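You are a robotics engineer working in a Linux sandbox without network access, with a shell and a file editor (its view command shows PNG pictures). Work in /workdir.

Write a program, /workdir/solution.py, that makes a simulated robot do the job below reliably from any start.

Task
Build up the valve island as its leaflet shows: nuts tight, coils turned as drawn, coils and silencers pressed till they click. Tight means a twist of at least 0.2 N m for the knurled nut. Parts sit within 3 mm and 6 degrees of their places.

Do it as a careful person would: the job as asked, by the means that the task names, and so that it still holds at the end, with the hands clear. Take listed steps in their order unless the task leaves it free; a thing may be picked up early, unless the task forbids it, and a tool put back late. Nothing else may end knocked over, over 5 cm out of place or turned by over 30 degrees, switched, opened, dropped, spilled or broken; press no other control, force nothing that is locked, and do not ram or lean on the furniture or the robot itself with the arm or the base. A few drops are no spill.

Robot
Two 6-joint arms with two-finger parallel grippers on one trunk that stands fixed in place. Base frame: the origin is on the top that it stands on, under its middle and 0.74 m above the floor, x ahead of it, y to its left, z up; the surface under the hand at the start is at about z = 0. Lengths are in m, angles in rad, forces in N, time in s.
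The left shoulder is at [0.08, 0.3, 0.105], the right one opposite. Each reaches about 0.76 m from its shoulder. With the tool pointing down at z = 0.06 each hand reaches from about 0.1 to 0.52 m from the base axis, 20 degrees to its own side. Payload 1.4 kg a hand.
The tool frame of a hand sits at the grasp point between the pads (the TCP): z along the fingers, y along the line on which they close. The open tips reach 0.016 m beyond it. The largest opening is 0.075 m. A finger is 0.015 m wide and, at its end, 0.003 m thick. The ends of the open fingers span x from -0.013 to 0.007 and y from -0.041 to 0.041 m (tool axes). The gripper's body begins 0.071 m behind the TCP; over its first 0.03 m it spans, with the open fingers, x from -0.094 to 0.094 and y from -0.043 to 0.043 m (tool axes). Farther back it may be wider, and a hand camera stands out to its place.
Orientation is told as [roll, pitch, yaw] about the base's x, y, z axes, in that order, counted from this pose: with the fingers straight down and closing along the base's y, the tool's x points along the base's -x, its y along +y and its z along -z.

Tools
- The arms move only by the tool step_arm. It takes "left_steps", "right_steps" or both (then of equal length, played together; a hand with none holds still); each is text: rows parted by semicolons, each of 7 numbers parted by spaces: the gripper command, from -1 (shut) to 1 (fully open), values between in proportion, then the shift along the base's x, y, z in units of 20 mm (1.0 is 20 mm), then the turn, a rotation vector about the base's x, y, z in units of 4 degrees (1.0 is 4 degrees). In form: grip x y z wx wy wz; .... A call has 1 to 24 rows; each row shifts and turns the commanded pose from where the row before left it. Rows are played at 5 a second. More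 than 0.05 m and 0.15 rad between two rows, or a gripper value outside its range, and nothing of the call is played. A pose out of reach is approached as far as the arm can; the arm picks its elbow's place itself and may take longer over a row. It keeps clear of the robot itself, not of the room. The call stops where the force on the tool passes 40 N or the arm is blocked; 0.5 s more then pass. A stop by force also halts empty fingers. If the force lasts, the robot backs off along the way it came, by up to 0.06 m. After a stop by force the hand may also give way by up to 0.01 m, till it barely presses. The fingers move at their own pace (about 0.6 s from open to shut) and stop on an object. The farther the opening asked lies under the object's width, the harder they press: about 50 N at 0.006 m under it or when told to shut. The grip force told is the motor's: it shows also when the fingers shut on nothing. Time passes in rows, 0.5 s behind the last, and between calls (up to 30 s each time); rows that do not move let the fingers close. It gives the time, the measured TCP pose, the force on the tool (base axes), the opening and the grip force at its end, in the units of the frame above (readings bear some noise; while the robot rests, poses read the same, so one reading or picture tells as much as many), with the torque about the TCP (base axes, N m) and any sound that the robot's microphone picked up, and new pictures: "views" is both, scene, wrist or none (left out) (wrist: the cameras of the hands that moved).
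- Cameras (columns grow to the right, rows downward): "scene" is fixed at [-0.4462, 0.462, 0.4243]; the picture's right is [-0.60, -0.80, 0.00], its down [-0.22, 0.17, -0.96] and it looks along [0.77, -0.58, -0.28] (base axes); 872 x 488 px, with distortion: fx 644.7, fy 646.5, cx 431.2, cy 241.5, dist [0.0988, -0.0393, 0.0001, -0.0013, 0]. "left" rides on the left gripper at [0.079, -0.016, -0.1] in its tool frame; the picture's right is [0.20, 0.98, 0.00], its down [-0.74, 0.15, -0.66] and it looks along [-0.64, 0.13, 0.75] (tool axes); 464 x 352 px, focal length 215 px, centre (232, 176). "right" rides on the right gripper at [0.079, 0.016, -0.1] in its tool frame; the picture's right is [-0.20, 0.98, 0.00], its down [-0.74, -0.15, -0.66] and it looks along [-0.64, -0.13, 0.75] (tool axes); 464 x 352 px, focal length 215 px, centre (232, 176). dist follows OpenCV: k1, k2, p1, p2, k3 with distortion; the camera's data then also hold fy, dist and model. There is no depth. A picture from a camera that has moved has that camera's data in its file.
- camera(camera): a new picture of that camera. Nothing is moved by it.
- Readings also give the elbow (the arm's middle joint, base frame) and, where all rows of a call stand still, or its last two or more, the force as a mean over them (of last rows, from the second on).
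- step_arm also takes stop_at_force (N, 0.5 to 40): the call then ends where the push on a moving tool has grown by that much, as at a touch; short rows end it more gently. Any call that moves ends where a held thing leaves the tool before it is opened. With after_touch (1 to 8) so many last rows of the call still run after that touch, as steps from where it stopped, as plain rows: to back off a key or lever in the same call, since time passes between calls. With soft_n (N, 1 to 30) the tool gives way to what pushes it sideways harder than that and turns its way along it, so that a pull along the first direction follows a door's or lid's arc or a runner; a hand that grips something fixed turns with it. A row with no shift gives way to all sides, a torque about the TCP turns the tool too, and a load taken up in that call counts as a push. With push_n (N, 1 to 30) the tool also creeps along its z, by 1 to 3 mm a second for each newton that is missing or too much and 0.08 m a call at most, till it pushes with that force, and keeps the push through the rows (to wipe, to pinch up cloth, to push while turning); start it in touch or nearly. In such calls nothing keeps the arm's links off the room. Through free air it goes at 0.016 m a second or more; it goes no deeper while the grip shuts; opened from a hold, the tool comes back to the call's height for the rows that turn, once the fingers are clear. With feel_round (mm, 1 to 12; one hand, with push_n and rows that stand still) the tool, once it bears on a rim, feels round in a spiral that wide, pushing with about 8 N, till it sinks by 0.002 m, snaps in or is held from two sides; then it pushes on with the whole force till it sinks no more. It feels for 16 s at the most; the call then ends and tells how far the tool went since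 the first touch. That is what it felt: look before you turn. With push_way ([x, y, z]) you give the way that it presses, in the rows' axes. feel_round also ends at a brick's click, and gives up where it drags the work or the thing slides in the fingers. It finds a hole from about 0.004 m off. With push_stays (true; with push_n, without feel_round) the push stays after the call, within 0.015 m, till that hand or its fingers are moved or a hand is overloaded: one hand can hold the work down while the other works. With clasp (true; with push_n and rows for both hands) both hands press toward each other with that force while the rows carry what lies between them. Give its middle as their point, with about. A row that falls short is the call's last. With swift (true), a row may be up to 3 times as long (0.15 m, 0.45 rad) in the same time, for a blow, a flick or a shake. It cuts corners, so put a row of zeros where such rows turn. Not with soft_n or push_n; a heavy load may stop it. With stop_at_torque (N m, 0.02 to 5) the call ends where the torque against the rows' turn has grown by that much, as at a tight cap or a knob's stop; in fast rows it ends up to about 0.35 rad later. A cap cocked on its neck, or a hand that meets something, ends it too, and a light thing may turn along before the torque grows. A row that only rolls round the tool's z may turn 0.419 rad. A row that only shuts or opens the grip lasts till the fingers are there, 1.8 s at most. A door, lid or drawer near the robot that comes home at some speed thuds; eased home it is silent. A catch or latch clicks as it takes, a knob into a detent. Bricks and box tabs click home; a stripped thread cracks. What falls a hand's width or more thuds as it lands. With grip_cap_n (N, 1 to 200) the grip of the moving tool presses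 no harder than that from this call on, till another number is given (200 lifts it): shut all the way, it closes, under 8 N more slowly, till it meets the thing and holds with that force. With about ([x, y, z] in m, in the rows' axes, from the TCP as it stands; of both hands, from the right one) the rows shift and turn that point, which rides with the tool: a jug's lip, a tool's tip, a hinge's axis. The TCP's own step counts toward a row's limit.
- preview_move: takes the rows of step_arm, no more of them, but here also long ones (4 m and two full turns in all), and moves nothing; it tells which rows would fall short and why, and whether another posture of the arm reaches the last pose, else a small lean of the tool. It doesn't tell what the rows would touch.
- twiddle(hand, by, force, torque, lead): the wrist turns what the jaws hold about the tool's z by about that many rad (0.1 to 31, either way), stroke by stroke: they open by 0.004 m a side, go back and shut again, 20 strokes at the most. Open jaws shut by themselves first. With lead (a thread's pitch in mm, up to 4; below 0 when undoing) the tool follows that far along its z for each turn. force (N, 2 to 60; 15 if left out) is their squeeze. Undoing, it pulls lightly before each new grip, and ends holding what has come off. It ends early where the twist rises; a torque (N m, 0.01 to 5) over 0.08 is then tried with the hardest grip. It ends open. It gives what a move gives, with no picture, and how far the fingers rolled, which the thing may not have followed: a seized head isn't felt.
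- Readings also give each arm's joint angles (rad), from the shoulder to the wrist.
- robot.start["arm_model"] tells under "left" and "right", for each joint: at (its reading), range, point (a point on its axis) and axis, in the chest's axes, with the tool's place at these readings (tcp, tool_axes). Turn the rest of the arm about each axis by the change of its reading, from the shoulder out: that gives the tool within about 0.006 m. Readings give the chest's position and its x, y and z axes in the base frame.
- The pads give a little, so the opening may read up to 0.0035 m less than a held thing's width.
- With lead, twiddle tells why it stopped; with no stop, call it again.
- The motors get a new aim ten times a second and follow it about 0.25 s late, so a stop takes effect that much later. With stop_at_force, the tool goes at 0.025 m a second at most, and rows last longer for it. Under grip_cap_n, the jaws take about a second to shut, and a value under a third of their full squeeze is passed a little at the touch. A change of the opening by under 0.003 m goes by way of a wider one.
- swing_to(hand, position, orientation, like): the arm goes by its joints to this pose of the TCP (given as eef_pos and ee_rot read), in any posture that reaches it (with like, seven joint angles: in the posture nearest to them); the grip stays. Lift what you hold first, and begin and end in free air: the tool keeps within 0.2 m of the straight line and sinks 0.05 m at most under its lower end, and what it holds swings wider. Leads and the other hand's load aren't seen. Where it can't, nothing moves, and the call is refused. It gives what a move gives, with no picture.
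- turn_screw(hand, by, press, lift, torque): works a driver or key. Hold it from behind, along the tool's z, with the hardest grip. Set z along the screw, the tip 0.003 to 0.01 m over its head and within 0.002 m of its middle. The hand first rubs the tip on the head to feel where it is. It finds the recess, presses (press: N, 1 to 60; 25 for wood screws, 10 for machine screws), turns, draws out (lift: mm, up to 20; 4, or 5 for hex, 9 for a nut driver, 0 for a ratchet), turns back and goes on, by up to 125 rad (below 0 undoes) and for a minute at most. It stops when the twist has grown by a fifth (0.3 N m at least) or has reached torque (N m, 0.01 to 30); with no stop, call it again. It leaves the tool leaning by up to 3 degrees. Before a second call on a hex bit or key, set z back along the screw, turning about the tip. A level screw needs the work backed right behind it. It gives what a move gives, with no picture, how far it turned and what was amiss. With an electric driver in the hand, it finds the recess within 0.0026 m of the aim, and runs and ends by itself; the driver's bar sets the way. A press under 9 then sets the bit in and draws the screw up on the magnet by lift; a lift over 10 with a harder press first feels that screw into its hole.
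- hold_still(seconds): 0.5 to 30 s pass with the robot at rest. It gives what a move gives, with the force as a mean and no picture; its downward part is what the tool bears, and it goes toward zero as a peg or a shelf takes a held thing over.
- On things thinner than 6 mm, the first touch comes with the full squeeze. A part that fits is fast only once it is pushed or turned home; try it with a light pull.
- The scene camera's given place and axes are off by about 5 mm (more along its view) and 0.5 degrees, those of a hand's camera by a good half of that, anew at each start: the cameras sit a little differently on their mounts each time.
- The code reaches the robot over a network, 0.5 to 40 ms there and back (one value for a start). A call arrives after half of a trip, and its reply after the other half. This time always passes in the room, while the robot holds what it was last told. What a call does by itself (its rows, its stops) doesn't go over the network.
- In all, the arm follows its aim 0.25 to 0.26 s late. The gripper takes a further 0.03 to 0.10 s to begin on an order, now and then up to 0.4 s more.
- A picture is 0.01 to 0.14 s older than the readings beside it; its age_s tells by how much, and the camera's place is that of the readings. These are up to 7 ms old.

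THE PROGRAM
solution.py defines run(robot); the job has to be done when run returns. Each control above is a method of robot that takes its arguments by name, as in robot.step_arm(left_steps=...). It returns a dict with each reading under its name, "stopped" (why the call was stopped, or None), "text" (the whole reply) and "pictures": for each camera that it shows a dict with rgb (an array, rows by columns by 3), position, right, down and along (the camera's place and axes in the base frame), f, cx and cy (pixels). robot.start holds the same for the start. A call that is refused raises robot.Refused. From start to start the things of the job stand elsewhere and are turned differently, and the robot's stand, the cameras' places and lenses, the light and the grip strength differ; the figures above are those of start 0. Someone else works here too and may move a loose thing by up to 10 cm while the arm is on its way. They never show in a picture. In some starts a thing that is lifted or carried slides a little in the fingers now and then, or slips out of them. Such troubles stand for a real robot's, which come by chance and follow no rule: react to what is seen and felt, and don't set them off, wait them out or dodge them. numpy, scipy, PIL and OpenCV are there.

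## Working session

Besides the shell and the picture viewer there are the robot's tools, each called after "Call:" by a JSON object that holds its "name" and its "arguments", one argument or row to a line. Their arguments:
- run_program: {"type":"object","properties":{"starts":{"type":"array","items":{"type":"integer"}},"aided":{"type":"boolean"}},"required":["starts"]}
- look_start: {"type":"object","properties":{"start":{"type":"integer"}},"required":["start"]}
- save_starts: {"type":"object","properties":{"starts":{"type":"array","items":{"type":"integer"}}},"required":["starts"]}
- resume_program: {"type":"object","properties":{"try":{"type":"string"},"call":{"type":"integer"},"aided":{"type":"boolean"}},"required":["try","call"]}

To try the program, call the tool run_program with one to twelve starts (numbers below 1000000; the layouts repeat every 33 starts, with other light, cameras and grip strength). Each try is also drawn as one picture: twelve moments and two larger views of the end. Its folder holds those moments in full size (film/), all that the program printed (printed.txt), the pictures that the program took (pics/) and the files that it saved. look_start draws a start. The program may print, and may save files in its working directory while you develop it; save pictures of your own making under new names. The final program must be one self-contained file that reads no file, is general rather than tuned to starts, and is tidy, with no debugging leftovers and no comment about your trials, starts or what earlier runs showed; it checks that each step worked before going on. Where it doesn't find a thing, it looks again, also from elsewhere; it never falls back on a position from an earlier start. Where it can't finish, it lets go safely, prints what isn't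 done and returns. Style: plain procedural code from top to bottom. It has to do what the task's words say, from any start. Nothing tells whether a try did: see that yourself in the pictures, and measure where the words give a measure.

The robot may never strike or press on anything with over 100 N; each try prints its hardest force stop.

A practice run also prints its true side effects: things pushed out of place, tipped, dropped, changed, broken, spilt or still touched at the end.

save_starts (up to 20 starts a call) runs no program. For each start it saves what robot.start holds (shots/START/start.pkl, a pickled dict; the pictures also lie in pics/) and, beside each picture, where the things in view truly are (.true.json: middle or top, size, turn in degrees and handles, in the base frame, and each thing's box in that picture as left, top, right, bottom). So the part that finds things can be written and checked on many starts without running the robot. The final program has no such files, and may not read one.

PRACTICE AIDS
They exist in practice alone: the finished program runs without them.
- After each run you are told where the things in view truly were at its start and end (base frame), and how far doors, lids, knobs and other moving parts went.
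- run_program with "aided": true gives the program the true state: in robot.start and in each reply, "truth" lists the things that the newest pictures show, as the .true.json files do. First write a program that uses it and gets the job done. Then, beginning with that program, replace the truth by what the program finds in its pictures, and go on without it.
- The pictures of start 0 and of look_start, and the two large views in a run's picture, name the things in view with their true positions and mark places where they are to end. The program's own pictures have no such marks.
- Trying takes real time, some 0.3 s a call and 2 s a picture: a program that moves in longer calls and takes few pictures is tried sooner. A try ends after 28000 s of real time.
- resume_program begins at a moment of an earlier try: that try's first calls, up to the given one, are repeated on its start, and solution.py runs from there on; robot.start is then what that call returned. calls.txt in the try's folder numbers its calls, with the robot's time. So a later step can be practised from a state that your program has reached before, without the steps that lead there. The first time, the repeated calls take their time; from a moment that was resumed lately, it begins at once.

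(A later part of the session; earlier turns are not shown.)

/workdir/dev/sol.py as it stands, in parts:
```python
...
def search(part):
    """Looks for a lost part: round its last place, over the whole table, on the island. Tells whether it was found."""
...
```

```bash
cd /workdir && cat runs/040_start31/pics/004_left.json | head -c 700; echo; cat > /tmp/pp.py <<'E'
import glob,json,os,numpy as np,cv2
def pics(d):
    P=sorted([p for p in glob.glob(d+'/pics/*.png') if not os.path.basename(p).startswith('000_')],key=lambda p:int(os.path.basename(p).split('_')[0]))
    L=[l.split() for l in open(d+'/calls.txt')]
    T=[float(l[1]) for l in L if l[3]=='camera']
    return list(zip(T,P))
def sheet(items,out,cols,w=464):
    ims=[]
    for t,p in items:
        im=cv2.resize(cv2.imread(p),(w,int(w*352/464)),interpolation=cv2.INTER_AREA)
        cv2.putText(im,'%s %d%s'%(p.split('/')[1][-2:],t,os.path.basename(p).split('_')[1][0]),(3,12),0,0.4,(0,255,255),1)
        ims.append(im)
    while len(ims)%cols: ims.append(ims[0]*0)
    cv2.imwrite(out,np.vstack([np.hstack(ims[i:i+cols]) for i in range(0,len(ims),cols)]))
E
python3 - <<'E'
import sys;sys.path.insert(0,'/tmp')
from pp import *
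it=[]
for d,a,b in(('runs/039_start22',409,678),('runs/040_start31',424,684)):
    P=pics(d); i=[k for k,(t,p) in enumerate(P) if int(t)==a][0]
    it+=P[i-1:i+4]
sheet(it,'/tmp/a.png',5,380)
E
sed -n 1323,1363p solution.py; sed -n 1753,1862p solution.py
```

```text
{"position": [0.1463, 0.2838, 0.283], "right": [-0.192, 0.9782, -0.0796], "down": [0.4348, 0.1576, 0.8866], "along": [0.8798, 0.1356, -0.4557], "f": 214.8, "cx": 232.0, "cy": 176.0, "age_s": 0.042}
def hunt(hand, part, views, centre):
    """Seeks a part that lies anyhow round a point, and makes sure of the best guess from close by."""
    for reach, distance, least in ((0.15, 0.22, 0.45), (0.015, 0.16, 0.55)):
        for _ in range(3):
            views += filter(None, [look_at(hand, centre, distance, [camera_pose(view) for view in views])])
        for view in views:
            if WORLD["leaflet"] is not None:
                paint(view["mask"], SHAPES["leaflet"]["solids"], inv(camera_pose(view)) @ WORLD["leaflet"])
            seen = fit_island(view, inv(WORLD["manifold"]) @ shift(*centre), view["mask"])
            view["correction"] = WORLD["manifold"] @ inv(camera_pose(view) @ seen) @ view["correction"]
        pose, merit = best_fit(part, views, centre, reach) if views else (None, 0.0)
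        if merit < least:
            return
        centre = apply(pose, middle(part["kind"]))
    part.update(state="loose", pose=pose)


def search(part):
    """Looks for a lost part: round its last place, over the whole table, on the island. Tells whether it was found."""
    if part["pose"] is not None:
        last, views = place_of(part) * (1, 1, 0), []
        hand = nearer_hand(last)
        for aside in ((0, 0, 0), (0, 0, 0), (0.08, 0, 0), (0, 0.08, 0), (-0.08, 0, 0), (0, -0.08, 0)):
            views += filter(None, [look_at(hand, last + aside, 0.24, [camera_pose(view) for view in views])])
            if len(views) > 1:
                take_stock(views, True)
            if part["state"] == "loose":
                return True
        hunt(hand, part, views, last + (0, 0, 0.04))
    if part["state"] == "lost":
        for view in WORLD["views"]:
            view["fresh"] = False
        map_table()
        for hand in SIDE:
            park(OTHER[hand])
            sweep(hand)
        take_stock([view for view in WORLD["views"] if view["fresh"]], True)
    if part["state"] == "lost":
        hunt(nearer_hand(WORLD["manifold"][:3, 3]), part, [], WORLD["manifold"][:3, 3])
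    return part["state"] == "loose"

def let_go(hand, state):
    """Opens the fingers; what they held is then in this state."""
    part, ARMS[hand]["held"] = ARMS[hand]["held"], None
    part.update(state=state, pose=hand_pose(hand) @ part["in_hand"])
    grip(hand, part["grasp"]["opening"])


def still_held(hand):
    """Tells whether a part is in the fingers; if it has slipped out, its place is unknown."""
    if ARMS[hand]["held"] and ARMS[hand]["width"] < 0.003:
        let_go(hand, "lost")
    return ARMS[hand]["held"] is not None


def rise(hand, T, near, hover):
    """Lifts the hand from wherever it is over T, first straight up."""
    here = hand_pose(hand)
    low = shift(z=max(0.0, T[2, 3] + near - here[2, 3])) @ here
    high = above(hand, low, max(0.0, T[2, 3] + hover - low[2, 3]))
    for goal, stride in ((low, 0.008), (high, 0.02)):
        if not np.isnan(goal).any() and glide(hand, goal, stride):
            come_to_rest(hand)


def fly_over(hand, T, height):
    goal = above(hand, T, height)
    return leeway(hand, goal) > 0 and park(OTHER[hand]) and travel(hand, posture(hand, goal))


def push(hand, force, count, **options):
    """Presses straight down with this force for so many rows."""
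    play(hand, [ARMS[hand]["aim"]] * count, push_n=force, push_way=[0, 0, -1], **options)
    ARMS[hand]["aim"] = ARMS[hand]["read"]


def has_room(hand, part, grasp, T):
    space = dict(grasp_room(hand, part, grasp), floor=-0.002)
    return leeway(hand, T) > 0 and clearance(space, posture(hand, T)) > -0.004


def close_on(hand, part, grasp):
    """Shuts the fingers on a part; opens them again unless they meet the width that they should."""
    arm, off = ARMS[hand], delta(hand_pose(hand), part["pose"] @ grasp["pose"])
    grip(hand, 0.0, grip_cap_n=200)
    if holds(hand, grasp["width"], grasp["slack"]):
        in_hand = moved(np.eye(4), off * (1, 0, 1, 0, 1, 0)) @ inv(grasp["pose"])
        part.update(state="held", grasp=grasp, in_hand=in_hand, gripped=in_hand)
        arm["held"] = part
    else:
        part["state"] = "lost"
        grip(hand, grasp["opening"])


def pick(hand, part, grasp):
    """Picks a part up, looking again on the way down; tells whether the hand has it."""
    arm, (near, hover) = ARMS[hand], heights(part["kind"], part["pose"])
    lift_clear(hand, grasp["opening"])
    T = part["pose"] @ grasp["pose"]
    if not fly_over(hand, T, hover):
        return False
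    for height in (near, 0.0, 0.0, None):
        if not see_again(look(hand), part):
            break
        T = part["pose"] @ grasp["pose"]
        off = norm((hand_pose(hand) - T)[:3, 3])
        if off < (0.0045 if height is None else 0.0018):
            close_on(hand, part, grasp)
            break
        if off < 0.01:
            come_to_rest(hand)
        if height is None or not has_room(hand, part, grasp, T):
            break
        if not glide(hand, shift(z=height) @ T, 0.008, stop_at_force=18) and hand_pose(hand)[2, 3] > T[2, 3] + 0.008:
            break
    if arm["held"] and not on_island(part["pose"]) and headroom(part) < 0.003:
        away = WORLD["manifold"][:2, 0] * np.sign(apply(inv(WORLD["manifold"]), place_of(part))[0])
        glide(hand, shift(*0.025 * away, 0.005) @ T, 0.005, stop_at_force=18)
    rise(hand, T, near, hover)
    if still_held(hand) and hand_pose(hand)[2, 3] < T[2, 3] + near / 2:
        let_go(hand, "lost")
        rise(hand, T, near, hover)
    return still_held(hand)


def set_down(hand, pose, lying):
    """Lowers the held part at this pose till it touches, and lets go. It should then lie so; tells whether it does."""
    part = ARMS[hand]["held"]
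    near, hover = heights(part["kind"], pose)
    pose = shift(z=lowest(part["kind"], lying) - lowest(part["kind"], pose)) @ pose
    T = pose @ inv(part["in_hand"])
    arrived = fly_over(hand, T, hover)
    if not still_held(hand) or not arrived:
        return False
    sure = fit_held(look(hand), 0.12) and has_room(hand, part, part["grasp"], pose @ inv(part["in_hand"]))
    T = pose @ inv(part["in_hand"]) if sure else T
    if all(glide(hand, shift(z=height) @ T, 0.005, stop_at_force=14) for height in (near, 0.002)):
        push(hand, 4, 6)
    if still_held(hand):
        sure = sure and hand_pose(hand)[2, 3] < T[2, 3] + 0.01 and settled(part["kind"], lying) is not None
        let_go(hand, "loose" if sure else "lost")
        part["pose"] = lying
    rise(hand, T, near, hover)
    return part["state"] == "loose"


# ---------------------------------------------------------------- fitting parts to the island

THREAD_START, LEAD = 0.0074, 0.000195
MOST_LAG = np.array([0.005, 0.005, 0.005, 0.03, 0.03, 0.03])
```

View /tmp/a.png

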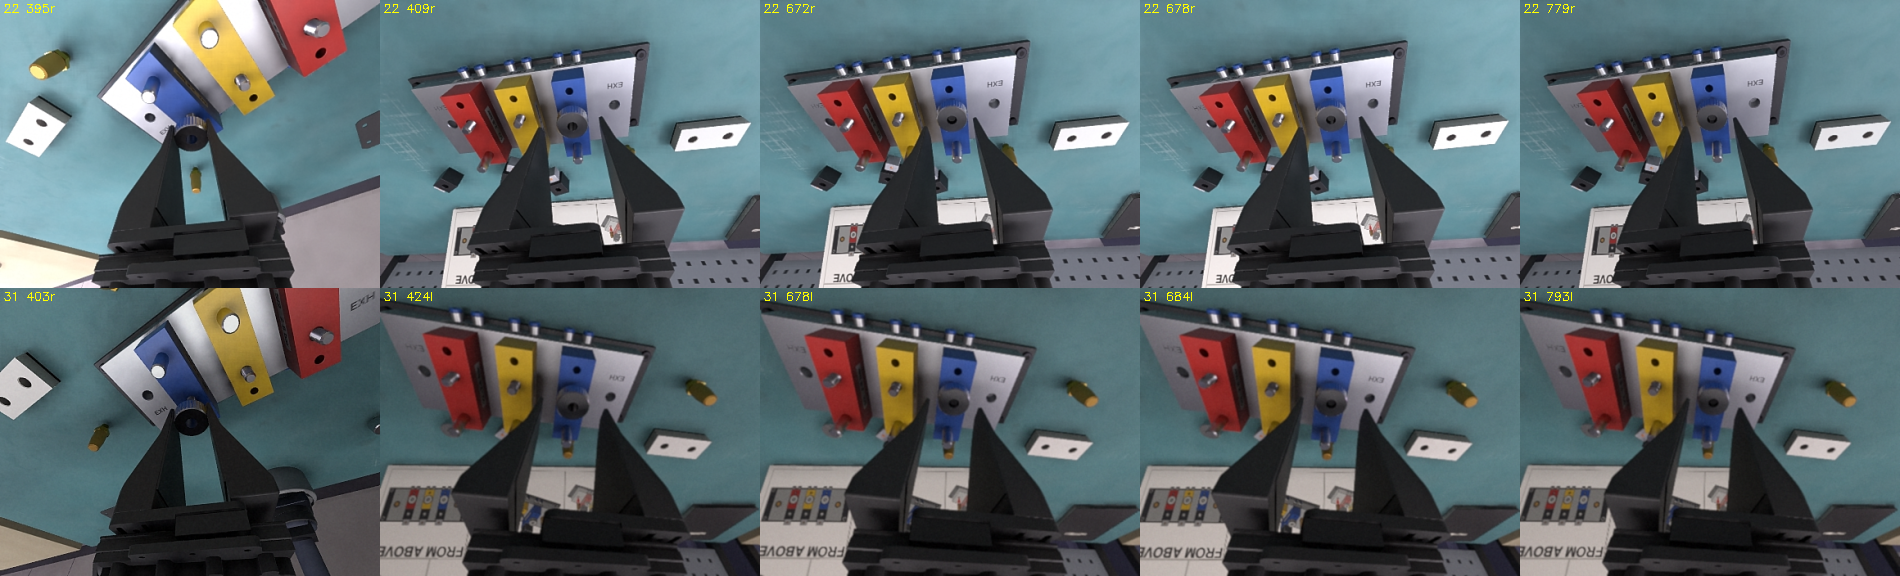

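```bash
cd /workdir && ls src dev && grep -n "def tighten" -A62 src/*.py | cut -d- -f3- | cut -c1-170; cat dev/build.py; cat dev/ed.py; grep -n "def grip" -A16 solution.py; grep -n "def play" -A40 solution.py
```

```text
dev:
build.py
c1.py
c2.py
c3.py
c4.py
c5.py
c6.py
c7.py
c8.pkl
c8.py
c9.py
c9b.py
devhooks.py
drops019.pkl
drops019_true.pkl
dv.py
e1.py
ed.py
edge.py
ends.py
ev.sh
exp10.py
exp11.py
exp12.py
exp2.py
exp3.py
exp4.py
exp5.py
exp6.py
exp7.py
exp8.py
exp9.py
expbase.py
head0.py
inject.py
kin.py
layouts.pkl
mont.py
moved.py
off.py
old_hunt.py
res.sh
resume.py
sh.sh
sol.py
t1.pkl
t1.py
t10.py
t11.py
t12.py
t13.py
t14.py
t15.py
t16.pkl
t16.py
t17.py
t18.py
t19.py
t2.py
t20.py
t21.py
t22.py
t23.py
t24.py
t25.py
t26.py
t27.py
t28.pkl
t28.py
t28s.pkl
t28s.py
t29.py
t3.py
t30.py
t31.py
t32.py
t33.py
t34.py
t35.py
t36.py
t37.py
t38.py
t39.py
t4.py
t40.py
t41.py
t42.py
t43.py
t44.py
t45.py
t46.py
t47.py
t48.py
t49.py
t5.py
t6.py
t7.py
t8.py
t9.py
t_kin.py
tr.py
v0000_island.jpg

src:
10_geometry.py
20_shapes.py
30_fit.py
40_calib.py
50_motion.py
60_look.py
65_find.py
67_hunt.py
70_plan.py
75_odd.py
80_handle.py
90_run.py
src/80_handle.py:368:def tighten(part):
    """Runs a nut down its stud stroke by stroke and twists it tight; tells whether it is down and tight."""
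    stroke = best_stroke(part)
    if stroke is None:
        return False
    hand, grasp, first, last, entry = stroke
    arm, axis = ARMS[hand], part["pose"]
    log('  strokes', hand, first, last, entry, np.degrees(tilt_of(grasp)))  # DEV

    def angle():
        return entry + yaw_of(inv(axis @ frame(rz(entry))) @ hand_pose(hand) @ inv(grasp))

    def turn(to, step, lead=0.0, **options):
        start = angle()
        turns = np.linspace(start, to, int(abs(to - start) / step) + 2)[1:]
        return play(hand, [as_read(hand, axis @ frame(rz(a), (0, 0, max(0.0, height + (a - start) * lead))) @ grasp)
                           for a in turns], **options)

    lift_clear(hand, 0.045)
    T = axis @ frame(rz(entry)) @ grasp
    if not fly_over(hand, T, 0.05):
        return False
    glide(hand, shift(z=0.025) @ T)
    come_to_rest(hand)
    view = look(hand)
    off, tight = off_seat(view, part, THREAD_START), False
    axis = shift(z=view["seat height"] - axis[2, 3]) @ axis
    T = axis @ frame(rz(entry)) @ grasp
    if off is not None and off[2] > -0.003:
        arm["grip"], height = STROKE_OPENING, np.clip(off[2], 0.0, THREAD_START)
        glide(hand, shift(z=height) @ T, 0.005, stop_at_force=25)
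        for _ in range(int(55 / (first - last)) + 2):
            if not turn(first, 0.14, stop_at_torque=0.6):
                break
            grip(hand, 0.0, grip_cap_n=30)
            if not holds(hand, 0.026):
                break
            snug = not turn(last, 0.14, LEAD, stop_at_torque=0.2) or arm["torque"][2] > 0.16
            height = max(0.0, height - (first - angle()) * LEAD)
            log('  stroke', snug, height * 1e3, angle(), arm['torque'], arm['force'])  # DEV
            if snug:
                grip(hand, STROKE_OPENING)
                turn(min(first, entry + 0.2), 0.14)
                grip(hand, 0.0, grip_cap_n=45)
                turn(angle() - 0.4, 0.05)
                tight = arm["torque"][2] > 0.32
                log('  TWIST', arm['torque'], arm['force'], arm['width'])  # DEV
            grip(hand, STROKE_OPENING)
            if tight:
                break
        grip(hand, STROKE_OPENING, grip_cap_n=200)
        turn(entry, 0.14)
    glide(hand, shift(z=0.025) @ T, 0.008)
    off = off_seat(look(hand), part)
    rise(hand, T, 0.025, 0.05)
    return tight and sits(off)


import sys,glob,re
# usage: build.py [final] [extra files...]
final='final' in sys.argv[1:]
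s=''.join(open(f).read() for f in sorted(glob.glob('/workdir/src/*.py'))+[a for a in sys.argv[1:] if a!='final'])
if final:
    s=''.join(l for l in s.splitlines(True) if not l.rstrip().endswith('# DEV'))
    s=re.sub(r',\n +}\n','}\n',s).rstrip()+'\n'
else:
    s+='\n'+open('/workdir/dev/devhooks.py').read()
    open('/workdir/dev/sol.py','w').write(s)
open('/workdir/solution.py','w').write(s)
import sys
def sub(f,a,b,n=1):
    p='/workdir/src/'+f;s=open(p).read()
    assert s.count(a)>=1,(f,a)
    assert n!=1 or s.count(a)==1,(f,a,s.count(a))
    open(p,'w').write(s.replace(a,b))
def func(f,name,new):
    import re
    p='/workdir/src/'+f;s=open(p).read()
    m=re.search(r'^def %s\(.*?(?=\n\n\n|\Z)'%name,s,re.S|re.M);assert m,name
    t=s[:m.start()]+new.strip('\n')+s[m.end():] if new.strip() else s[:m.start()]+s[m.end()+3:]
    open(p,'w').write(t if t.endswith('\n') else t+'\n')
228:def gripper_shape(hand, width):
229-    """The edges of the open gripper that its own camera sees."""
230-    lines = []
231-    for side in FINGERS:
232-        at = finger(hand, side, width)
233-        names = ["back", "heel", "tip", "nail", "knee", "knuckle", "root"] + ["far"] * (side < 0)
234-        lines += [line(at[a], at[b]) for a, b in zip(names, names[1:])]
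235-    s, half = SIDE[hand], width * 500
236-    lines.append(line((-5.4, s * (half - 30.5), 64.0), (-5.4, s * (half - 20), 64.0)))
237-    lines.append(line((2.1, s * (8 - half), 70.7), (2.1, s * (half - 42), 70.7)))
238-    return shape(*lines)
239-
240-
241-# ---------------------------------------------------------------- fitting a shape to a hand camera's picture
242-
243-FOCAL, CENTRE, SIZE = 214.8, np.array([231.5, 175.5]), (352, 464)
244-
--
456:def gripper_mask(hand, width):
457-    solids = [corners(box(-5, 90, -40, 40, 69, 88))]
458-    for side in FINGERS:
459-        at = finger(hand, side, width)
460-        solids.append(np.array([at[name] for name in ("tip", "nail", "heel", "knee", "back", "inner")]) / 1000)
461-        solids.append(np.array([at[name] for name in at if name not in ("tip", "nail", "heel")]
462-                               + [at["back"] + (30, 0, 34)]) / 1000)
463-    solids.append(corners(box(-6, 40, SIDE[hand] * (width * 500 - 36), SIDE[hand] * (width * 500 + 25), 63, 70)))
464-    return grown(paint(np.zeros(SIZE, np.uint8), solids, inv(ARMS[hand]["mount"])), 3)
465-
466-
467-def calibrate_mount(hand, views):
468-    """Finds where the camera sits on the hand from how it sees the open fingers."""
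469-    nominal, nothing = inv(MOUNTS[hand]), np.zeros(SIZE, np.uint8)
470-    lever = twists(np.eye(4), MOUNTS[hand])
471-    covariance = lever @ spread(3, 3, 4, 0.2, 0.2, 0.2) @ lever.T
472-
--
873:def grip(hand, width, **options):
874-    ARMS[hand]["grip"] = min(max(width, 0.0), OPEN)
875-    return play(hand, [ARMS[hand]["aim"]], **options)
876-
877-
878-# ---------------------------------------------------------------- looking round
879-
880-TABLE_TONE = np.array([-0.31, 0.0], np.float32)
881-
882-
883-def tones(rgb):
884-    """Red and blue against green, as logarithms."""
885-    level = np.log(cv2.GaussianBlur(np.asarray(rgb, np.float32), (0, 0), 0.9) + 6)
886-    return level[..., ::2] - level[..., 1:2]
887-
888-
889-def balance_colours(hand, rgb):
747:def play(hand, aims, **options):
748-    """Sends the hand through these poses (as the motors read them); tells whether it ran to their end."""
749-    arm, path = ARMS[hand], [ARMS[hand]["aim"]]
750-    for aim in aims:
751-        last, d = path[-1], delta(path[-1], aim)
752-        n = int(max(norm(d[:3]) / 0.045, norm(d[3:]) / 0.145)) + 1
753-        path += [moved(last, d * k / n) for k in range(1, n)] + [aim]
754-    for first in range(1, len(path), 24):
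755-        steps, end = rows(hand, [arm["aim"]] + path[first:first + 24], arm["grip"])
756-        reply = note(WORLD["robot"].step_arm(**steps, **options))
757-        arm["aim"] = end
758-        sounds = str(reply.get("heard") or "")
759-        WORLD["clicked"] += sounds.count("snap") - sounds.count("pop")
760-        lag = norm(delta(arm["aim"], arm["read"]) * (1, 1, 1, 0.1, 0.1, 0.1))
761-        if reply["stopped"] or "out of reach" in reply["text"] or lag > 0.03:
762-            arm["aim"] = arm["read"]
763-            if reply["stopped"] or lag > 0.008:
764-                return False
765-        if "leant on" in reply["text"]:
766-            return False
767-    return True
768-
769-
770-def as_read(hand, T):
771-    """The pose that the motors read when the hand truly is at T."""
772-    q = inverse(ARMS[hand]["base"], T)
773-    if np.isnan(q).any():
774-        return T @ inv(hand_pose(hand)) @ ARMS[hand]["read"]
775-    return forward(BASES[hand], q - ARMS[hand]["offsets"])
776-
777-
778-def leeway(hand, T):
779-    """How far the joints stay from their limits at one or many poses; below zero out of reach."""
780-    q = inverse(ARMS[hand]["base"], T)
781-    both = np.stack([q, q - ARMS[hand]["offsets"]])
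782-    return np.nan_to_num(np.minimum(both - JOINT_LOW, JOINT_HIGH - both).min(axis=(0, -1)), nan=-1.0)
783-
784-
785-def posture(hand, T):
786-    return inverse(ARMS[hand]["base"], T)
787-
```

```bash
cd /workdir && python3 dev/build.py && grep -h TWIST runs/0[23]*/printed.txt runs/0[23]*/*.log 2>/dev/null | head -5; ls runs/038* | head -20; python3 - <<'E'
import glob,re
for f in sorted(glob.glob('/workdir/runs/*/*.txt')):
    v=[]
    for l in open(f,errors='ignore'):
        if 'TWIST' in l:
            m=re.search(r'TWIST\s*\[([^\]]*)\]',l)
            if m: v.append(m.group(1).replace(',',' ').split()[2])
    if v: print(f.split('/')[3],' '.join(v))
E
```

```text
runs/038_start101:
calls.txt
film
film.png
log.pkl
log.txt
pics
printed.txt
solution.py
v0108_again.jpg
v0110_again.jpg
v0112_again.jpg
v0117_island.jpg
v0119_island.jpg
v0121_island.jpg
v0127_island.jpg
v0127_seat.jpg
v0129_again.jpg
v0131_again.jpg
v0133_again.jpg
012_start0 0.42 0.56 0.36
012_start7 0.24 0.35
014_start0 0.6 0.47 0.45
014_start1 0.35 0.41 0.2 0.19 0.28 0.27 0.37
014_start2 0.3 0.34 0.23 0.4 0.26 0.43
014_start3 0.41 0.35 0.38
014_start9 0.31 0.34 0.37
018_start15 0.47 0.33 0.47
018_start7 0.41 0.41 0.33
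018_start8 0.17 0.21 0.28 0.24 0.32 0.4
018_start9 0.28 0.29 0.28 0.28 0.28 0.32 0.35 0.36 0.38
020_start10 0.36 0.44 0.38
020_start11 0.36 0.3 0.45 0.38
020_start12 0.3 0.38 0.36 0.45
020_start13 0.36 0.4 0.41
020_start4 0.37 0.18 0.3 0.33
020_start5 0.33 0.31 0.37 0.2 0.4
020_start6 0.28 0.36 0.29 0.37 0.36
020_start8 0.2 0.33 0.24 0.2 0.28 0.27 0.16 0.2 0.26 0.35 0.23 0.23 0.24 0.21 0.25 0.19 0.21 0.25 0.25 0.25 0.31 0.29 0.3 0.32 0.29 0.37
021_start4 0.4
022_start14 0.36 0.19 0.27 0.42 0.23 0.23 0.26 0.22 0.21 0.3 0.31 0.29 0.36
022_start15 0.4 0.54 0.33
022_start16 0.38 0.51 0.52
022_start18 0.22 0.34 0.29 0.23 0.23 0.24 0.33 0.34
022_start19 0.36 0.28 0.3 0.22 0.29 0.28 0.24 0.33 0.39
022_start37 0.34 0.43 0.23 0.35
022_start7 0.38 0.35 0.36
022_start9 0.28 0.32 0.3 0.33 0.33 0.23 0.23 0.26 0.29 0.24 0.3 0.41
027_start0 0.52 0.53 0.6
027_start1 0.2 0.2 0.27 0.28 0.46 0.31 0.29 0.26 0.37 0.39
027_start2 0.38 0.25 0.31 0.43 0.34
027_start3 0.41 0.36 0.36
027_start5 0.33 0.37 0.41
027_start6 0.26 0.2 0.25 0.35 0.35 0.42
028_start10 0.29 0.28 0.39 0.46 0.38
028_start11 0.39 0.34 0.58
028_start12 0.24 0.33 0.28 0.4
028_start13 0.35 0.34 0.26 0.5
028_start14 0.33 0.22 0.22 0.26 0.19 0.3 0.26 0.26 0.34 0.44
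028_start33 0.45 0.46 0.51
031_start12 0.43
032_start12 0.38
033_start70 0.27 0.41 0.39 0.42
033_start73 0.33 0.37 0.36
033_start74 0.36 0.33 0.26 0.27 0.25 0.25 0.23 0.23 0.22 0.28 0.34
033_start75 0.32 0.34 0.45 0.49
033_start81 0.45 0.28 0.31 0.43 0.5
033_start82 0.4 0.33 0.43
033_start83 0.29 0.27 0.17 0.2 0.19 0.27 0.25 0.28 0.31 0.28 0.3 0.3 0.24 0.34 0.15 0.25 0.45 0.29 0.3 0.38
033_start84 0.29 0.46 0.4 0.31 0.4
033_start85 0.18 0.41 0.36 0.46
034_start66 0.36 0.47 0.26 0.38
034_start67 0.25 0.38 0.46 0.29 0.46
034_start68 0.36 0.31 0.39 0.32 0.29 0.32 0.35
034_start69 0.41 0.36 0.31 0.44
034_start71 0.44 0.29 0.43 0.3 0.26 0.43
034_start72 0.5 0.34 0.41
034_start76 0.26 0.25 0.36 0.21 0.49 0.31 0.46
034_start77 0.41 0.32 0.46 0.4
034_start78 0.51 0.34 0.36
034_start79 0.38 0.37 0.49
034_start80 0.35 0.31 0.35 0.34
036_start100 0.25 0.22 0.38 0.35 0.25 0.4
036_start103 0.37 0.36 0.18 0.32 0.34
036_start105 0.38 0.42 0.41
036_start109 0.39 0.38 0.32 0.48
036_start112 0.38 0.46 0.31 0.41
036_start138 0.3 0.37 0.28 0.39 0.35
038_start101 0.34 0.29 0.51 0.4
038_start102 0.25 0.19 0.29 0.41 0.36 0.39
038_start104 0.51 0.34 0.12 0.33
038_start106 0.46 0.4 0.38
038_start107 0.26 0.24 0.38 0.27 0.4 0.28 0.28 0.29 0.33
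038_start108 0.31 0.28 0.3 0.36 0.22 0.23 0.37 0.36
038_start110 0.36 0.44 0.38
038_start171 0.39 0.35 0.4
```

Call:
{"name": "run_program", "arguments": {
  "starts": [22,31],
  "aided": true
}}

```text
start 22: the program ran to its end; ended at 1492 s after 738 calls; force stops 0; side effects: none; picture: runs/041_start22/film.png
truly, at the start (base frame, m): blue valve middle [0.232, 0.119, 0.026], turned -74.0 degrees; yellow valve middle [0.355, 0.224, 0.026], turned 102.0 degrees; red valve middle [0.109, -0.078, 0.026], turned 111.0 degrees; knurled nut middle [0.207, -0.461, 0.008], turned -113.0 degrees; solenoid coil middle [0.402, -0.186, 0.013], turned 61.0 degrees; knurled nut middle [0.319, -0.426, 0.008], turned -74.0 degrees; solenoid coil middle [0.436, -0.119, 0.013], turned 109.0 degrees; knurled nut middle [0.297, -0.53, 0.008], turned -101.0 degrees; solenoid coil middle [0.413, -0.31, 0.013], turned -149.0 degrees; silencer middle [0.382, 0.0, 0.022], turned -90.0 degrees; silencer middle [0.165, 0.016, 0.022], turned -145.0 degrees; silencer stand middle [0.365, 0.105, 0.009], turned -90.0 degrees; leaflet middle [0.613, -0.155, 0.133], turned -91.0 degrees; notebook middle [0.64, 0.35, 0.007], turned -82.0 degrees
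truly, at the end (base frame, m): blue valve middle [0.29, -0.07, 0.058], turned -90.0 degrees; yellow valve middle [0.29, -0.12, 0.058], turned -90.0 degrees; red valve middle [0.29, -0.17, 0.058], turned -90.0 degrees; knurled nut middle [0.276, -0.07, 0.068], turned 30.0 degrees; solenoid coil middle [0.326, -0.12, 0.073], turned -90.0 degrees; knurled nut middle [0.276, -0.12, 0.068], turned 162.0 degrees; solenoid coil middle [0.326, -0.171, 0.073], turned -90.0 degrees; knurled nut middle [0.276, -0.17, 0.068], turned -12.0 degrees; solenoid coil middle [0.326, -0.07, 0.073], turned -89.0 degrees; silencer middle [0.29, -0.214, 0.043], turned 61.0 degrees; silencer middle [0.29, -0.026, 0.043], turned 25.0 degrees; silencer stand middle [0.365, 0.105, 0.009], turned -90.0 degrees; leaflet middle [0.613, -0.155, 0.133], turned -91.0 degrees; notebook middle [0.64, 0.35, 0.007], turned -82.0 degrees
The valve island is built.

start 31: the program ran to its end; ended at 1365 s after 679 calls; force stops 0; side effects: none; picture: runs/041_start31/film.png
truly, at the start (base frame, m): blue valve middle [0.229, 0.249, 0.026], turned -64.0 degrees; yellow valve middle [0.448, 0.257, 0.026], turned -134.0 degrees; red valve middle [0.311, 0.404, 0.026], turned 139.0 degrees; knurled nut middle [0.383, -0.123, 0.008], turned 173.0 degrees; solenoid coil middle [0.24, -0.343, 0.013], turned 55.0 degrees; knurled nut middle [0.083, -0.157, 0.008], turned -83.0 degrees; knurled nut middle [0.332, -0.295, 0.008], turned -111.0 degrees; solenoid coil middle [0.245, -0.221, 0.013], turned 121.0 degrees; silencer middle [0.273, 0.173, 0.022], turned 54.0 degrees; silencer middle [0.379, 0.04, 0.022], turned -169.0 degrees; silencer stand middle [0.365, 0.205,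 0.009], turned -90.0 degrees; leaflet middle [0.562, -0.041, 0.133], turned -82.0 degrees; notebook middle [0.64, 0.45, 0.007], turned -82.0 degrees
truly, at the end (base frame, m): blue valve middle [0.29, 0.031, 0.058], turned -89.0 degrees; yellow valve middle [0.29, -0.02, 0.058], turned -90.0 degrees; red valve middle [0.29, -0.07, 0.058], turned -91.0 degrees; knurled nut middle [0.276, -0.07, 0.068], turned -1.0 degrees; solenoid coil middle [0.326, -0.07, 0.073], turned -90.0 degrees; knurled nut middle [0.276, -0.02, 0.068], turned 6.0 degrees; solenoid coil middle [0.326, 0.031, 0.073], turned -90.0 degrees; knurled nut middle [0.276, 0.03, 0.068], turned 122.0 degrees; solenoid coil middle [0.326, -0.02, 0.073], turned -90.0 degrees; silencer middle [0.29, 0.074, 0.043], turned 55.0 degrees; silencer middle [0.29, -0.114, 0.043], turned 161.0 degrees; silencer stand middle [0.365, 0.205, 0.009], turned -90.0 degrees; leaflet middle [0.562, -0.041, 0.133], turned -82.0 degrees
The valve island is built.
```

```bash
cd /workdir && cp /tmp/final_v1.py solution.py; for s in 22 31; do echo == $s; grep -E "stroke|TWIST" runs/041_start$s/log.txt | cut -c1-130; done
```

```text
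== 22
[196]   strokes right 2.458 -0.842 0.05795 0
[203]   stroke False 6.757 -0.838 [ 0.12 -0.16  0.06] [-2.3  0.  -0.6]
[207]   stroke False 6.115 -0.834 [ 0.08 -0.09  0.04] [ 1.4  0.8 -0.3]
[211]   stroke False 5.474 -0.8331 [ 0.08 -0.14  0.05] [ 1.6  1.2 -0.3]
[216]   stroke False 4.832 -0.8341 [0.09 0.01 0.04] [1.9 1.9 0.5]
[220]   stroke False 4.19 -0.834 [ 0.14 -0.03  0.06] [1.9 2.6 0.4]
[224]   stroke False 3.547 -0.838 [ 0.15 -0.07  0.07] [1.6 1.1 0.2]
[228]   stroke False 2.905 -0.8359 [ 0.06 -0.12  0.02] [1.  1.7 1.8]
[232]   stroke False 2.263 -0.8319 [-0.15  0.04  0.05] [1.5 3.2 1.4]
[237]   stroke False 1.621 -0.836 [ 0.13 -0.18  0.02] [0.4 0.5 0.2]
[241]   stroke False 0.9793 -0.832 [ 0.07 -0.07  0.03] [1.6 1.4 1. ]
[245]   stroke False 0.3363 -0.8398 [ 0.07 -0.2   0.03] [-4.5 -1.9 -0.4]
[249]   stroke True 0 0.5625 [-0.12 -0.08 -0.08] [-2.1 -1.3  0.7]
[253]   TWIST [ 0.16 -0.06  0.32] [ 0.1 -0.3  0.1] 0.0247
[257]   stroke True 0 2.405 [-0.16  0.1  -0.17] [2.  2.9 1.3]
[261]   TWIST [0.19 0.01 0.32] [ 2.3 -0.7  2.8] 0.0247
[265]   stroke True 0 2.431 [ 0.01  0.06 -0.18] [1.4 2.1 0.9]
[269]   TWIST [ 0.21 -0.03  0.27] [ 0.1 -0.6  1.8] 0.0247
[273]   stroke True 0 2.44 [-0.06  0.07 -0.14] [1.4 3.  2.2]
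[277]   TWIST [ 0.16 -0.03  0.26] [1.3 0.2 1.9] 0.0247
[281]   stroke True 0 2.429 [-0.06  0.   -0.14] [0.6 2.4 0.6]
[285]   TWIST [-0.21  0.04  0.25] [3.7 3.8 0.2] 0.0247
[289]   stroke True 0 2.44 [-0.07  0.1  -0.13] [1.1 2.1 2.8]
[293]   TWIST [-0.11  0.02  0.32] [3.1 3.3 2.1] 0.0247
[297]   stroke True 0 2.412 [-0.05  0.06 -0.16] [0.8 2.1 1.9]
[301]   TWIST [ 0.15 -0.01  0.27] [1.5 0.7 2.4] 0.0247
[308]   strokes right 2.458 -0.842 0.05795 0
[315]   stroke True 0.572 2.414 [ 0.    0.02 -0.12] [0.9 2.6 1.6]
[319]   TWIST [ 0.16 -0.04  0.21] [1.5 0.1 1.3] 0.0247
[323]   stroke True 0.5555 2.373 [ 0.09 -0.12 -0.11] [-0.1  2.7  1.9]
[327]   TWIST [-0.02 -0.05  0.26] [ 2.  -0.1  3.7] 0.0247
[331]   stroke True 0.5483 2.421 [-0.17  0.08 -0.15] [0.5 2.5 2.3]
[335]   TWIST [0.04 0.   0.28] [ 1.   0.  -0.6] 0.0247
[339]   stroke True 0.539 2.41 [-0.06  0.13 -0.18] [1.5 2.  2.9]
[343]   TWIST [0.11 0.   0.28] [1.9 0.4 2.2] 0.0247
[347]   stroke True 0.531 2.417 [-0.18  0.16 -0.22] [2.  3.5 1.5]
[351]   TWIST [-0.02 -0.1   0.27] [-1.3 -1.   0.3] 0.025
[355]   stroke True 0.5238 2.421 [ 0.04 -0.06 -0.14] [0.8 3.  2.3]
[359]   TWIST [ 0.23 -0.01  0.24] [1.8 0.8 1.4] 0.0247
[363]   stroke True 0.5139 2.407 [-0.01  0.03 -0.23] [0.5 3.8 1.4]
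[367]   TWIST [ 0.2  -0.02  0.29] [-1.4 -3.4 -0.6] 0.025
[371]   stroke True 0.4999 2.386 [-0.01  0.08 -0.2 ] [1.5 3.5 2.2]
[375]   TWIST [-0.05 -0.08  0.35] [2.3 2.3 3.1] 0.025
[406]   strokes right 2.335 -0.9651 0.03486 0
[413]   stroke False 6.443 -0.96 [-0.14  0.13  0.05] [3.  2.5 2.3]
[417]   stroke False 5.8 -0.9619 [-0.14  0.1   0.04] [1.4 1.8 0.9]
[421]   stroke False 5.158 -0.9569 [ 0.01 -0.04  0.05] [1.9 1.6 1.2]
[425]   stroke False 4.515 -0.9619 [-0.17  0.15  0.05] [3.1 1.1 0.5]
[429]   stroke False 3.873 -0.9599 [-0.1   0.13  0.03] [2.4 3.5 0.5]
[433]   stroke False 3.23 -0.96 [-0.1   0.23  0.04] [ 3.9  2.5 -0.3]
[437]   stroke False 2.588 -0.962 [-0.11 -0.07  0.05] [-0.4  2.1 -0.3]
[441]   stroke False 1.946 -0.9551 [ 0.1  -0.12  0.03] [1.1 0.4 0.5]
[445]   stroke False 1.303 -0.9629 [-0.13  0.12  0.02] [2.1 2.3 1.3]
[449]   stroke False 0.6601 -0.962 [-0.1   0.18  0.05] [ 3.7  1.9 -0.1]
[453]   stroke False 0.01817 -0.9569 [-0.04 -0.14  0.11] [-0.7 -1.3 -0.1]
[457]   stroke True 0 0.5255 [-0.16 -0.01 -0.05] [-1.5 -0.3  0.3]
[461]   TWIST [-0.09  0.07  0.3 ] [2.6 2.3 1.9] 0.0247
[465]   stroke True 0 2.203 [-0.01  0.11 -0.21] [1.4 2.1 0.8]
[469]   TWIST [ 0.11 -0.03  0.4 ] [2.4 1.1 1.6] 0.0247
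[497]   strokes right 2.181 -1.119 -0.01897 0
[504]   stroke False 6.759 -1.108 [ 0.09 -0.08  0.06] [0.2 0.1 0.7]
[508]   stroke False 6.118 -1.105 [ 0.   -0.18  0.06] [0.  2.5 0.2]
[512]   stroke False 5.476 -1.11 [-0.07  0.07  0.03] [1.1 1.6 0.4]
[516]   stroke False 4.835 -1.106 [-0.03 -0.04  0.07] [2.8 1.7 1.5]
[520]   stroke False 4.194 -1.108 [-0.01  0.01  0.09] [0.2 0.1 1.3]
[524]   stroke False 3.552 -1.11 [ 0.18 -0.05  0.05] [2.6 0.3 0.5]
[528]   stroke False 2.911 -1.108 [-0.01  0.03  0.06] [ 2.2  1.9 -0.8]
[532]   stroke False 2.27 -1.106 [ 0.13 -0.2   0.09] [-4.1 -2.3  0.6]
[536]   stroke False 1.629 -1.103 [ 0.13 -0.25  0.05] [ 1.2  0.1 -0.5]
[541]   stroke False 0.9885 -1.105 [ 0.15 -0.09  0.05] [-4.2 -1.5  0.2]
[546]   stroke False 0.3468 -1.11 [ 0.14 -0.14  0.07] [ 1.9  1.7 -0.1]
[550]   stroke True 0 0.2555 [-0.11 -0.04 -0.07] [-0.7  0.7  0.2]
[554]   TWIST [-0.05 -0.06  0.35] [1.8 1.2 2.7] 0.025
== 31
[194]   strokes left 0.7515 -2.549 -0.04852 0
[203]   stroke False 6.758 -2.541 [-0.03  0.04  0.04] [ 0.8 -2.7  3.7]
[207]   stroke False 6.116 -2.539 [-0.12 -0.14  0.06] [ 1.  -2.1 -0.9]
[211]   stroke False 5.474 -2.545 [0.14 0.22 0.05] [ 1.1 -3.9  5.5]
[215]   stroke False 4.831 -2.546 [-0.05  0.16  0.05] [ 2.5 -2.4  2.1]
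[219]   stroke False 4.188 -2.543 [-0.01  0.05  0.01] [ 1.8 -3.4  2.1]
[223]   stroke False 3.546 -2.543 [0.12 0.05 0.05] [ 1.  -2.1  3.7]
[227]   stroke False 2.903 -2.546 [0.18 0.07 0.07] [ 1.1 -3.5  5.6]
[231]   stroke False 2.259 -2.549 [0.2  0.12 0.09] [ 1.6 -3.2  4. ]
[235]   stroke False 1.617 -2.541 [-0.1  -0.08  0.1 ] [-1.2  1.4  1.6]
[239]   stroke False 0.976 -2.537 [-0.07 -0.09  0.05] [ 0.5 -0.8  1.2]
[243]   stroke False 0.3333 -2.545 [-0.02 -0.08  0.05] [ 0.2 -3.2  2.6]
[247]   stroke True 0 -1.189 [ 0.    0.16 -0.05] [0.1 1.  0.3]
[251]   TWIST [-0.09  0.02  0.33] [-2.1  2.8 -0.4] 0.0249
[284]   strokes left 0.6711 -2.629 -0.02887 0
[294]   stroke False 6.014 -2.616 [ 0.04 -0.02  0.05] [ 0.6 -3.7  6.4]
[299]   stroke False 5.372 -2.621 [ 0.05 -0.01  0.08] [ 2.  -4.1  0.7]
[303]   stroke False 4.73 -2.62 [-0.04 -0.07  0.04] [ 0.9 -1.7  1. ]
[307]   stroke False 4.089 -2.619 [ 0.01 -0.03  0.06] [ 1.6 -2.2 -0.2]
[312]   stroke False 3.447 -2.621 [0.19 0.16 0.08] [ 2.1 -4.2  4.7]
[316]   stroke False 2.805 -2.618 [-0.02  0.1   0.01] [ 0.9  0.1 -0.1]
[320]   stroke False 2.163 -2.623 [0.14 0.07 0.04] [ 3.1 -4.6  2.6]
[324]   stroke False 1.521 -2.623 [-0.04 -0.03  0.07] [-1.4  1.4 -0.4]
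[329]   stroke False 0.8786 -2.622 [-0.11 -0.15  0.08] [ 2.5 -1.   0. ]
[334]   stroke False 0.2373 -2.618 [-0.09 -0.01  0.06] [-1.1  1.6  1.5]
[339]   stroke False 0 -2.616 [0.11 0.12 0.06] [ 2.7 -4.2  1.5]
[343]   stroke True 0 -1.581 [-0.04  0.2  -0.14] [-0.5  2.5  0.1]
[347]   TWIST [0.17 0.01 0.25] [-2.7  2.   0.3] 0.0249
[351]   stroke True 0 -0.1249 [-0.02  0.09 -0.18] [-0.2  1.1  0.3]
[355]   TWIST [-0.36 -0.03  0.24] [-4.1  6.2 -0.4] 0.0249
[359]   stroke True 0 0.4454 [ 0.18  0.04 -0.09] [ 1.4 -2.1  1.9]
[363]   TWIST [-0.18  0.07  0.45] [-1.4  4.4 -0.3] 0.0247
[393]   strokes right 2.455 -0.8454 0.05456 0
[400]   stroke False 6.757 -0.8423 [ 0.04 -0.13  0.02] [-3.6 -0.6 -0.1]
[405]   stroke False 6.114 -0.8453 [0.07 0.07 0.06] [ 2.7  0.8 -0.1]
[409]   stroke False 5.471 -0.8403 [0.11 0.04 0.05] [2.3 2.3 0.1]
[413]   stroke False 4.829 -0.8383 [-0.03 -0.07  0.06] [ 0.1  2.7 -0.1]
[417]   stroke False 4.187 -0.8403 [ 0.13 -0.05  0.01] [-1.   0.4 -0.1]
[421]   stroke False 3.544 -0.8403 [-0.01  0.08  0.08] [2.9 2.3 0.7]
[425]   stroke False 2.902 -0.8381 [ 0.02 -0.04  0.05] [-0.3  2.3  1.4]
[429]   stroke False 2.258 -0.8473 [-0.09  0.15  0.07] [ 3.1  2.3 -0.4]
[433]   stroke False 1.616 -0.8363 [0.02 0.11 0.08] [ 2.6  1.6 -0.2]
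[437]   stroke False 0.9743 -0.8382 [-0.08  0.01  0.06] [0.4 3.3 0.4]
[441]   stroke False 0.3312 -0.8434 [ 0.16 -0.04  0.05] [ 2.9  2.6 -0.9]
[445]   stroke True 0 0.4489 [-0.12 -0.15 -0.08] [-1.8 -0.6 -0.6]
[449]   TWIST [-0.12  0.    0.21] [2.4 2.5 1.6] 0.0249
[453]   stroke True 0 2.378 [-0.09  0.08 -0.21] [2.2 3.5 2. ]
[457]   TWIST [ 0.11 -0.04  0.24] [1.9 0.5 0.7] 0.0249
[461]   stroke True 0 2.325 [ 0.03 -0.09 -0.05] [0.3 1.9 2.1]
[465]   TWIST [-0.05 -0.09  0.28] [3.4 0.6 4.1] 0.0249
[469]   stroke True 0 2.389 [-0.06  0.05 -0.14] [1.2 2.5 2. ]
[473]   TWIST [0.1  0.   0.22] [-1.2 -1.5 -0.2] 0.0249
[477]   stroke True 0 1.181 [-0.01 -0.17 -0.07] [-1.2 -1.4  0.7]
[481]   TWIST [-0.03 -0.04  0.33] [3.7 1.4 5.7] 0.0249
```

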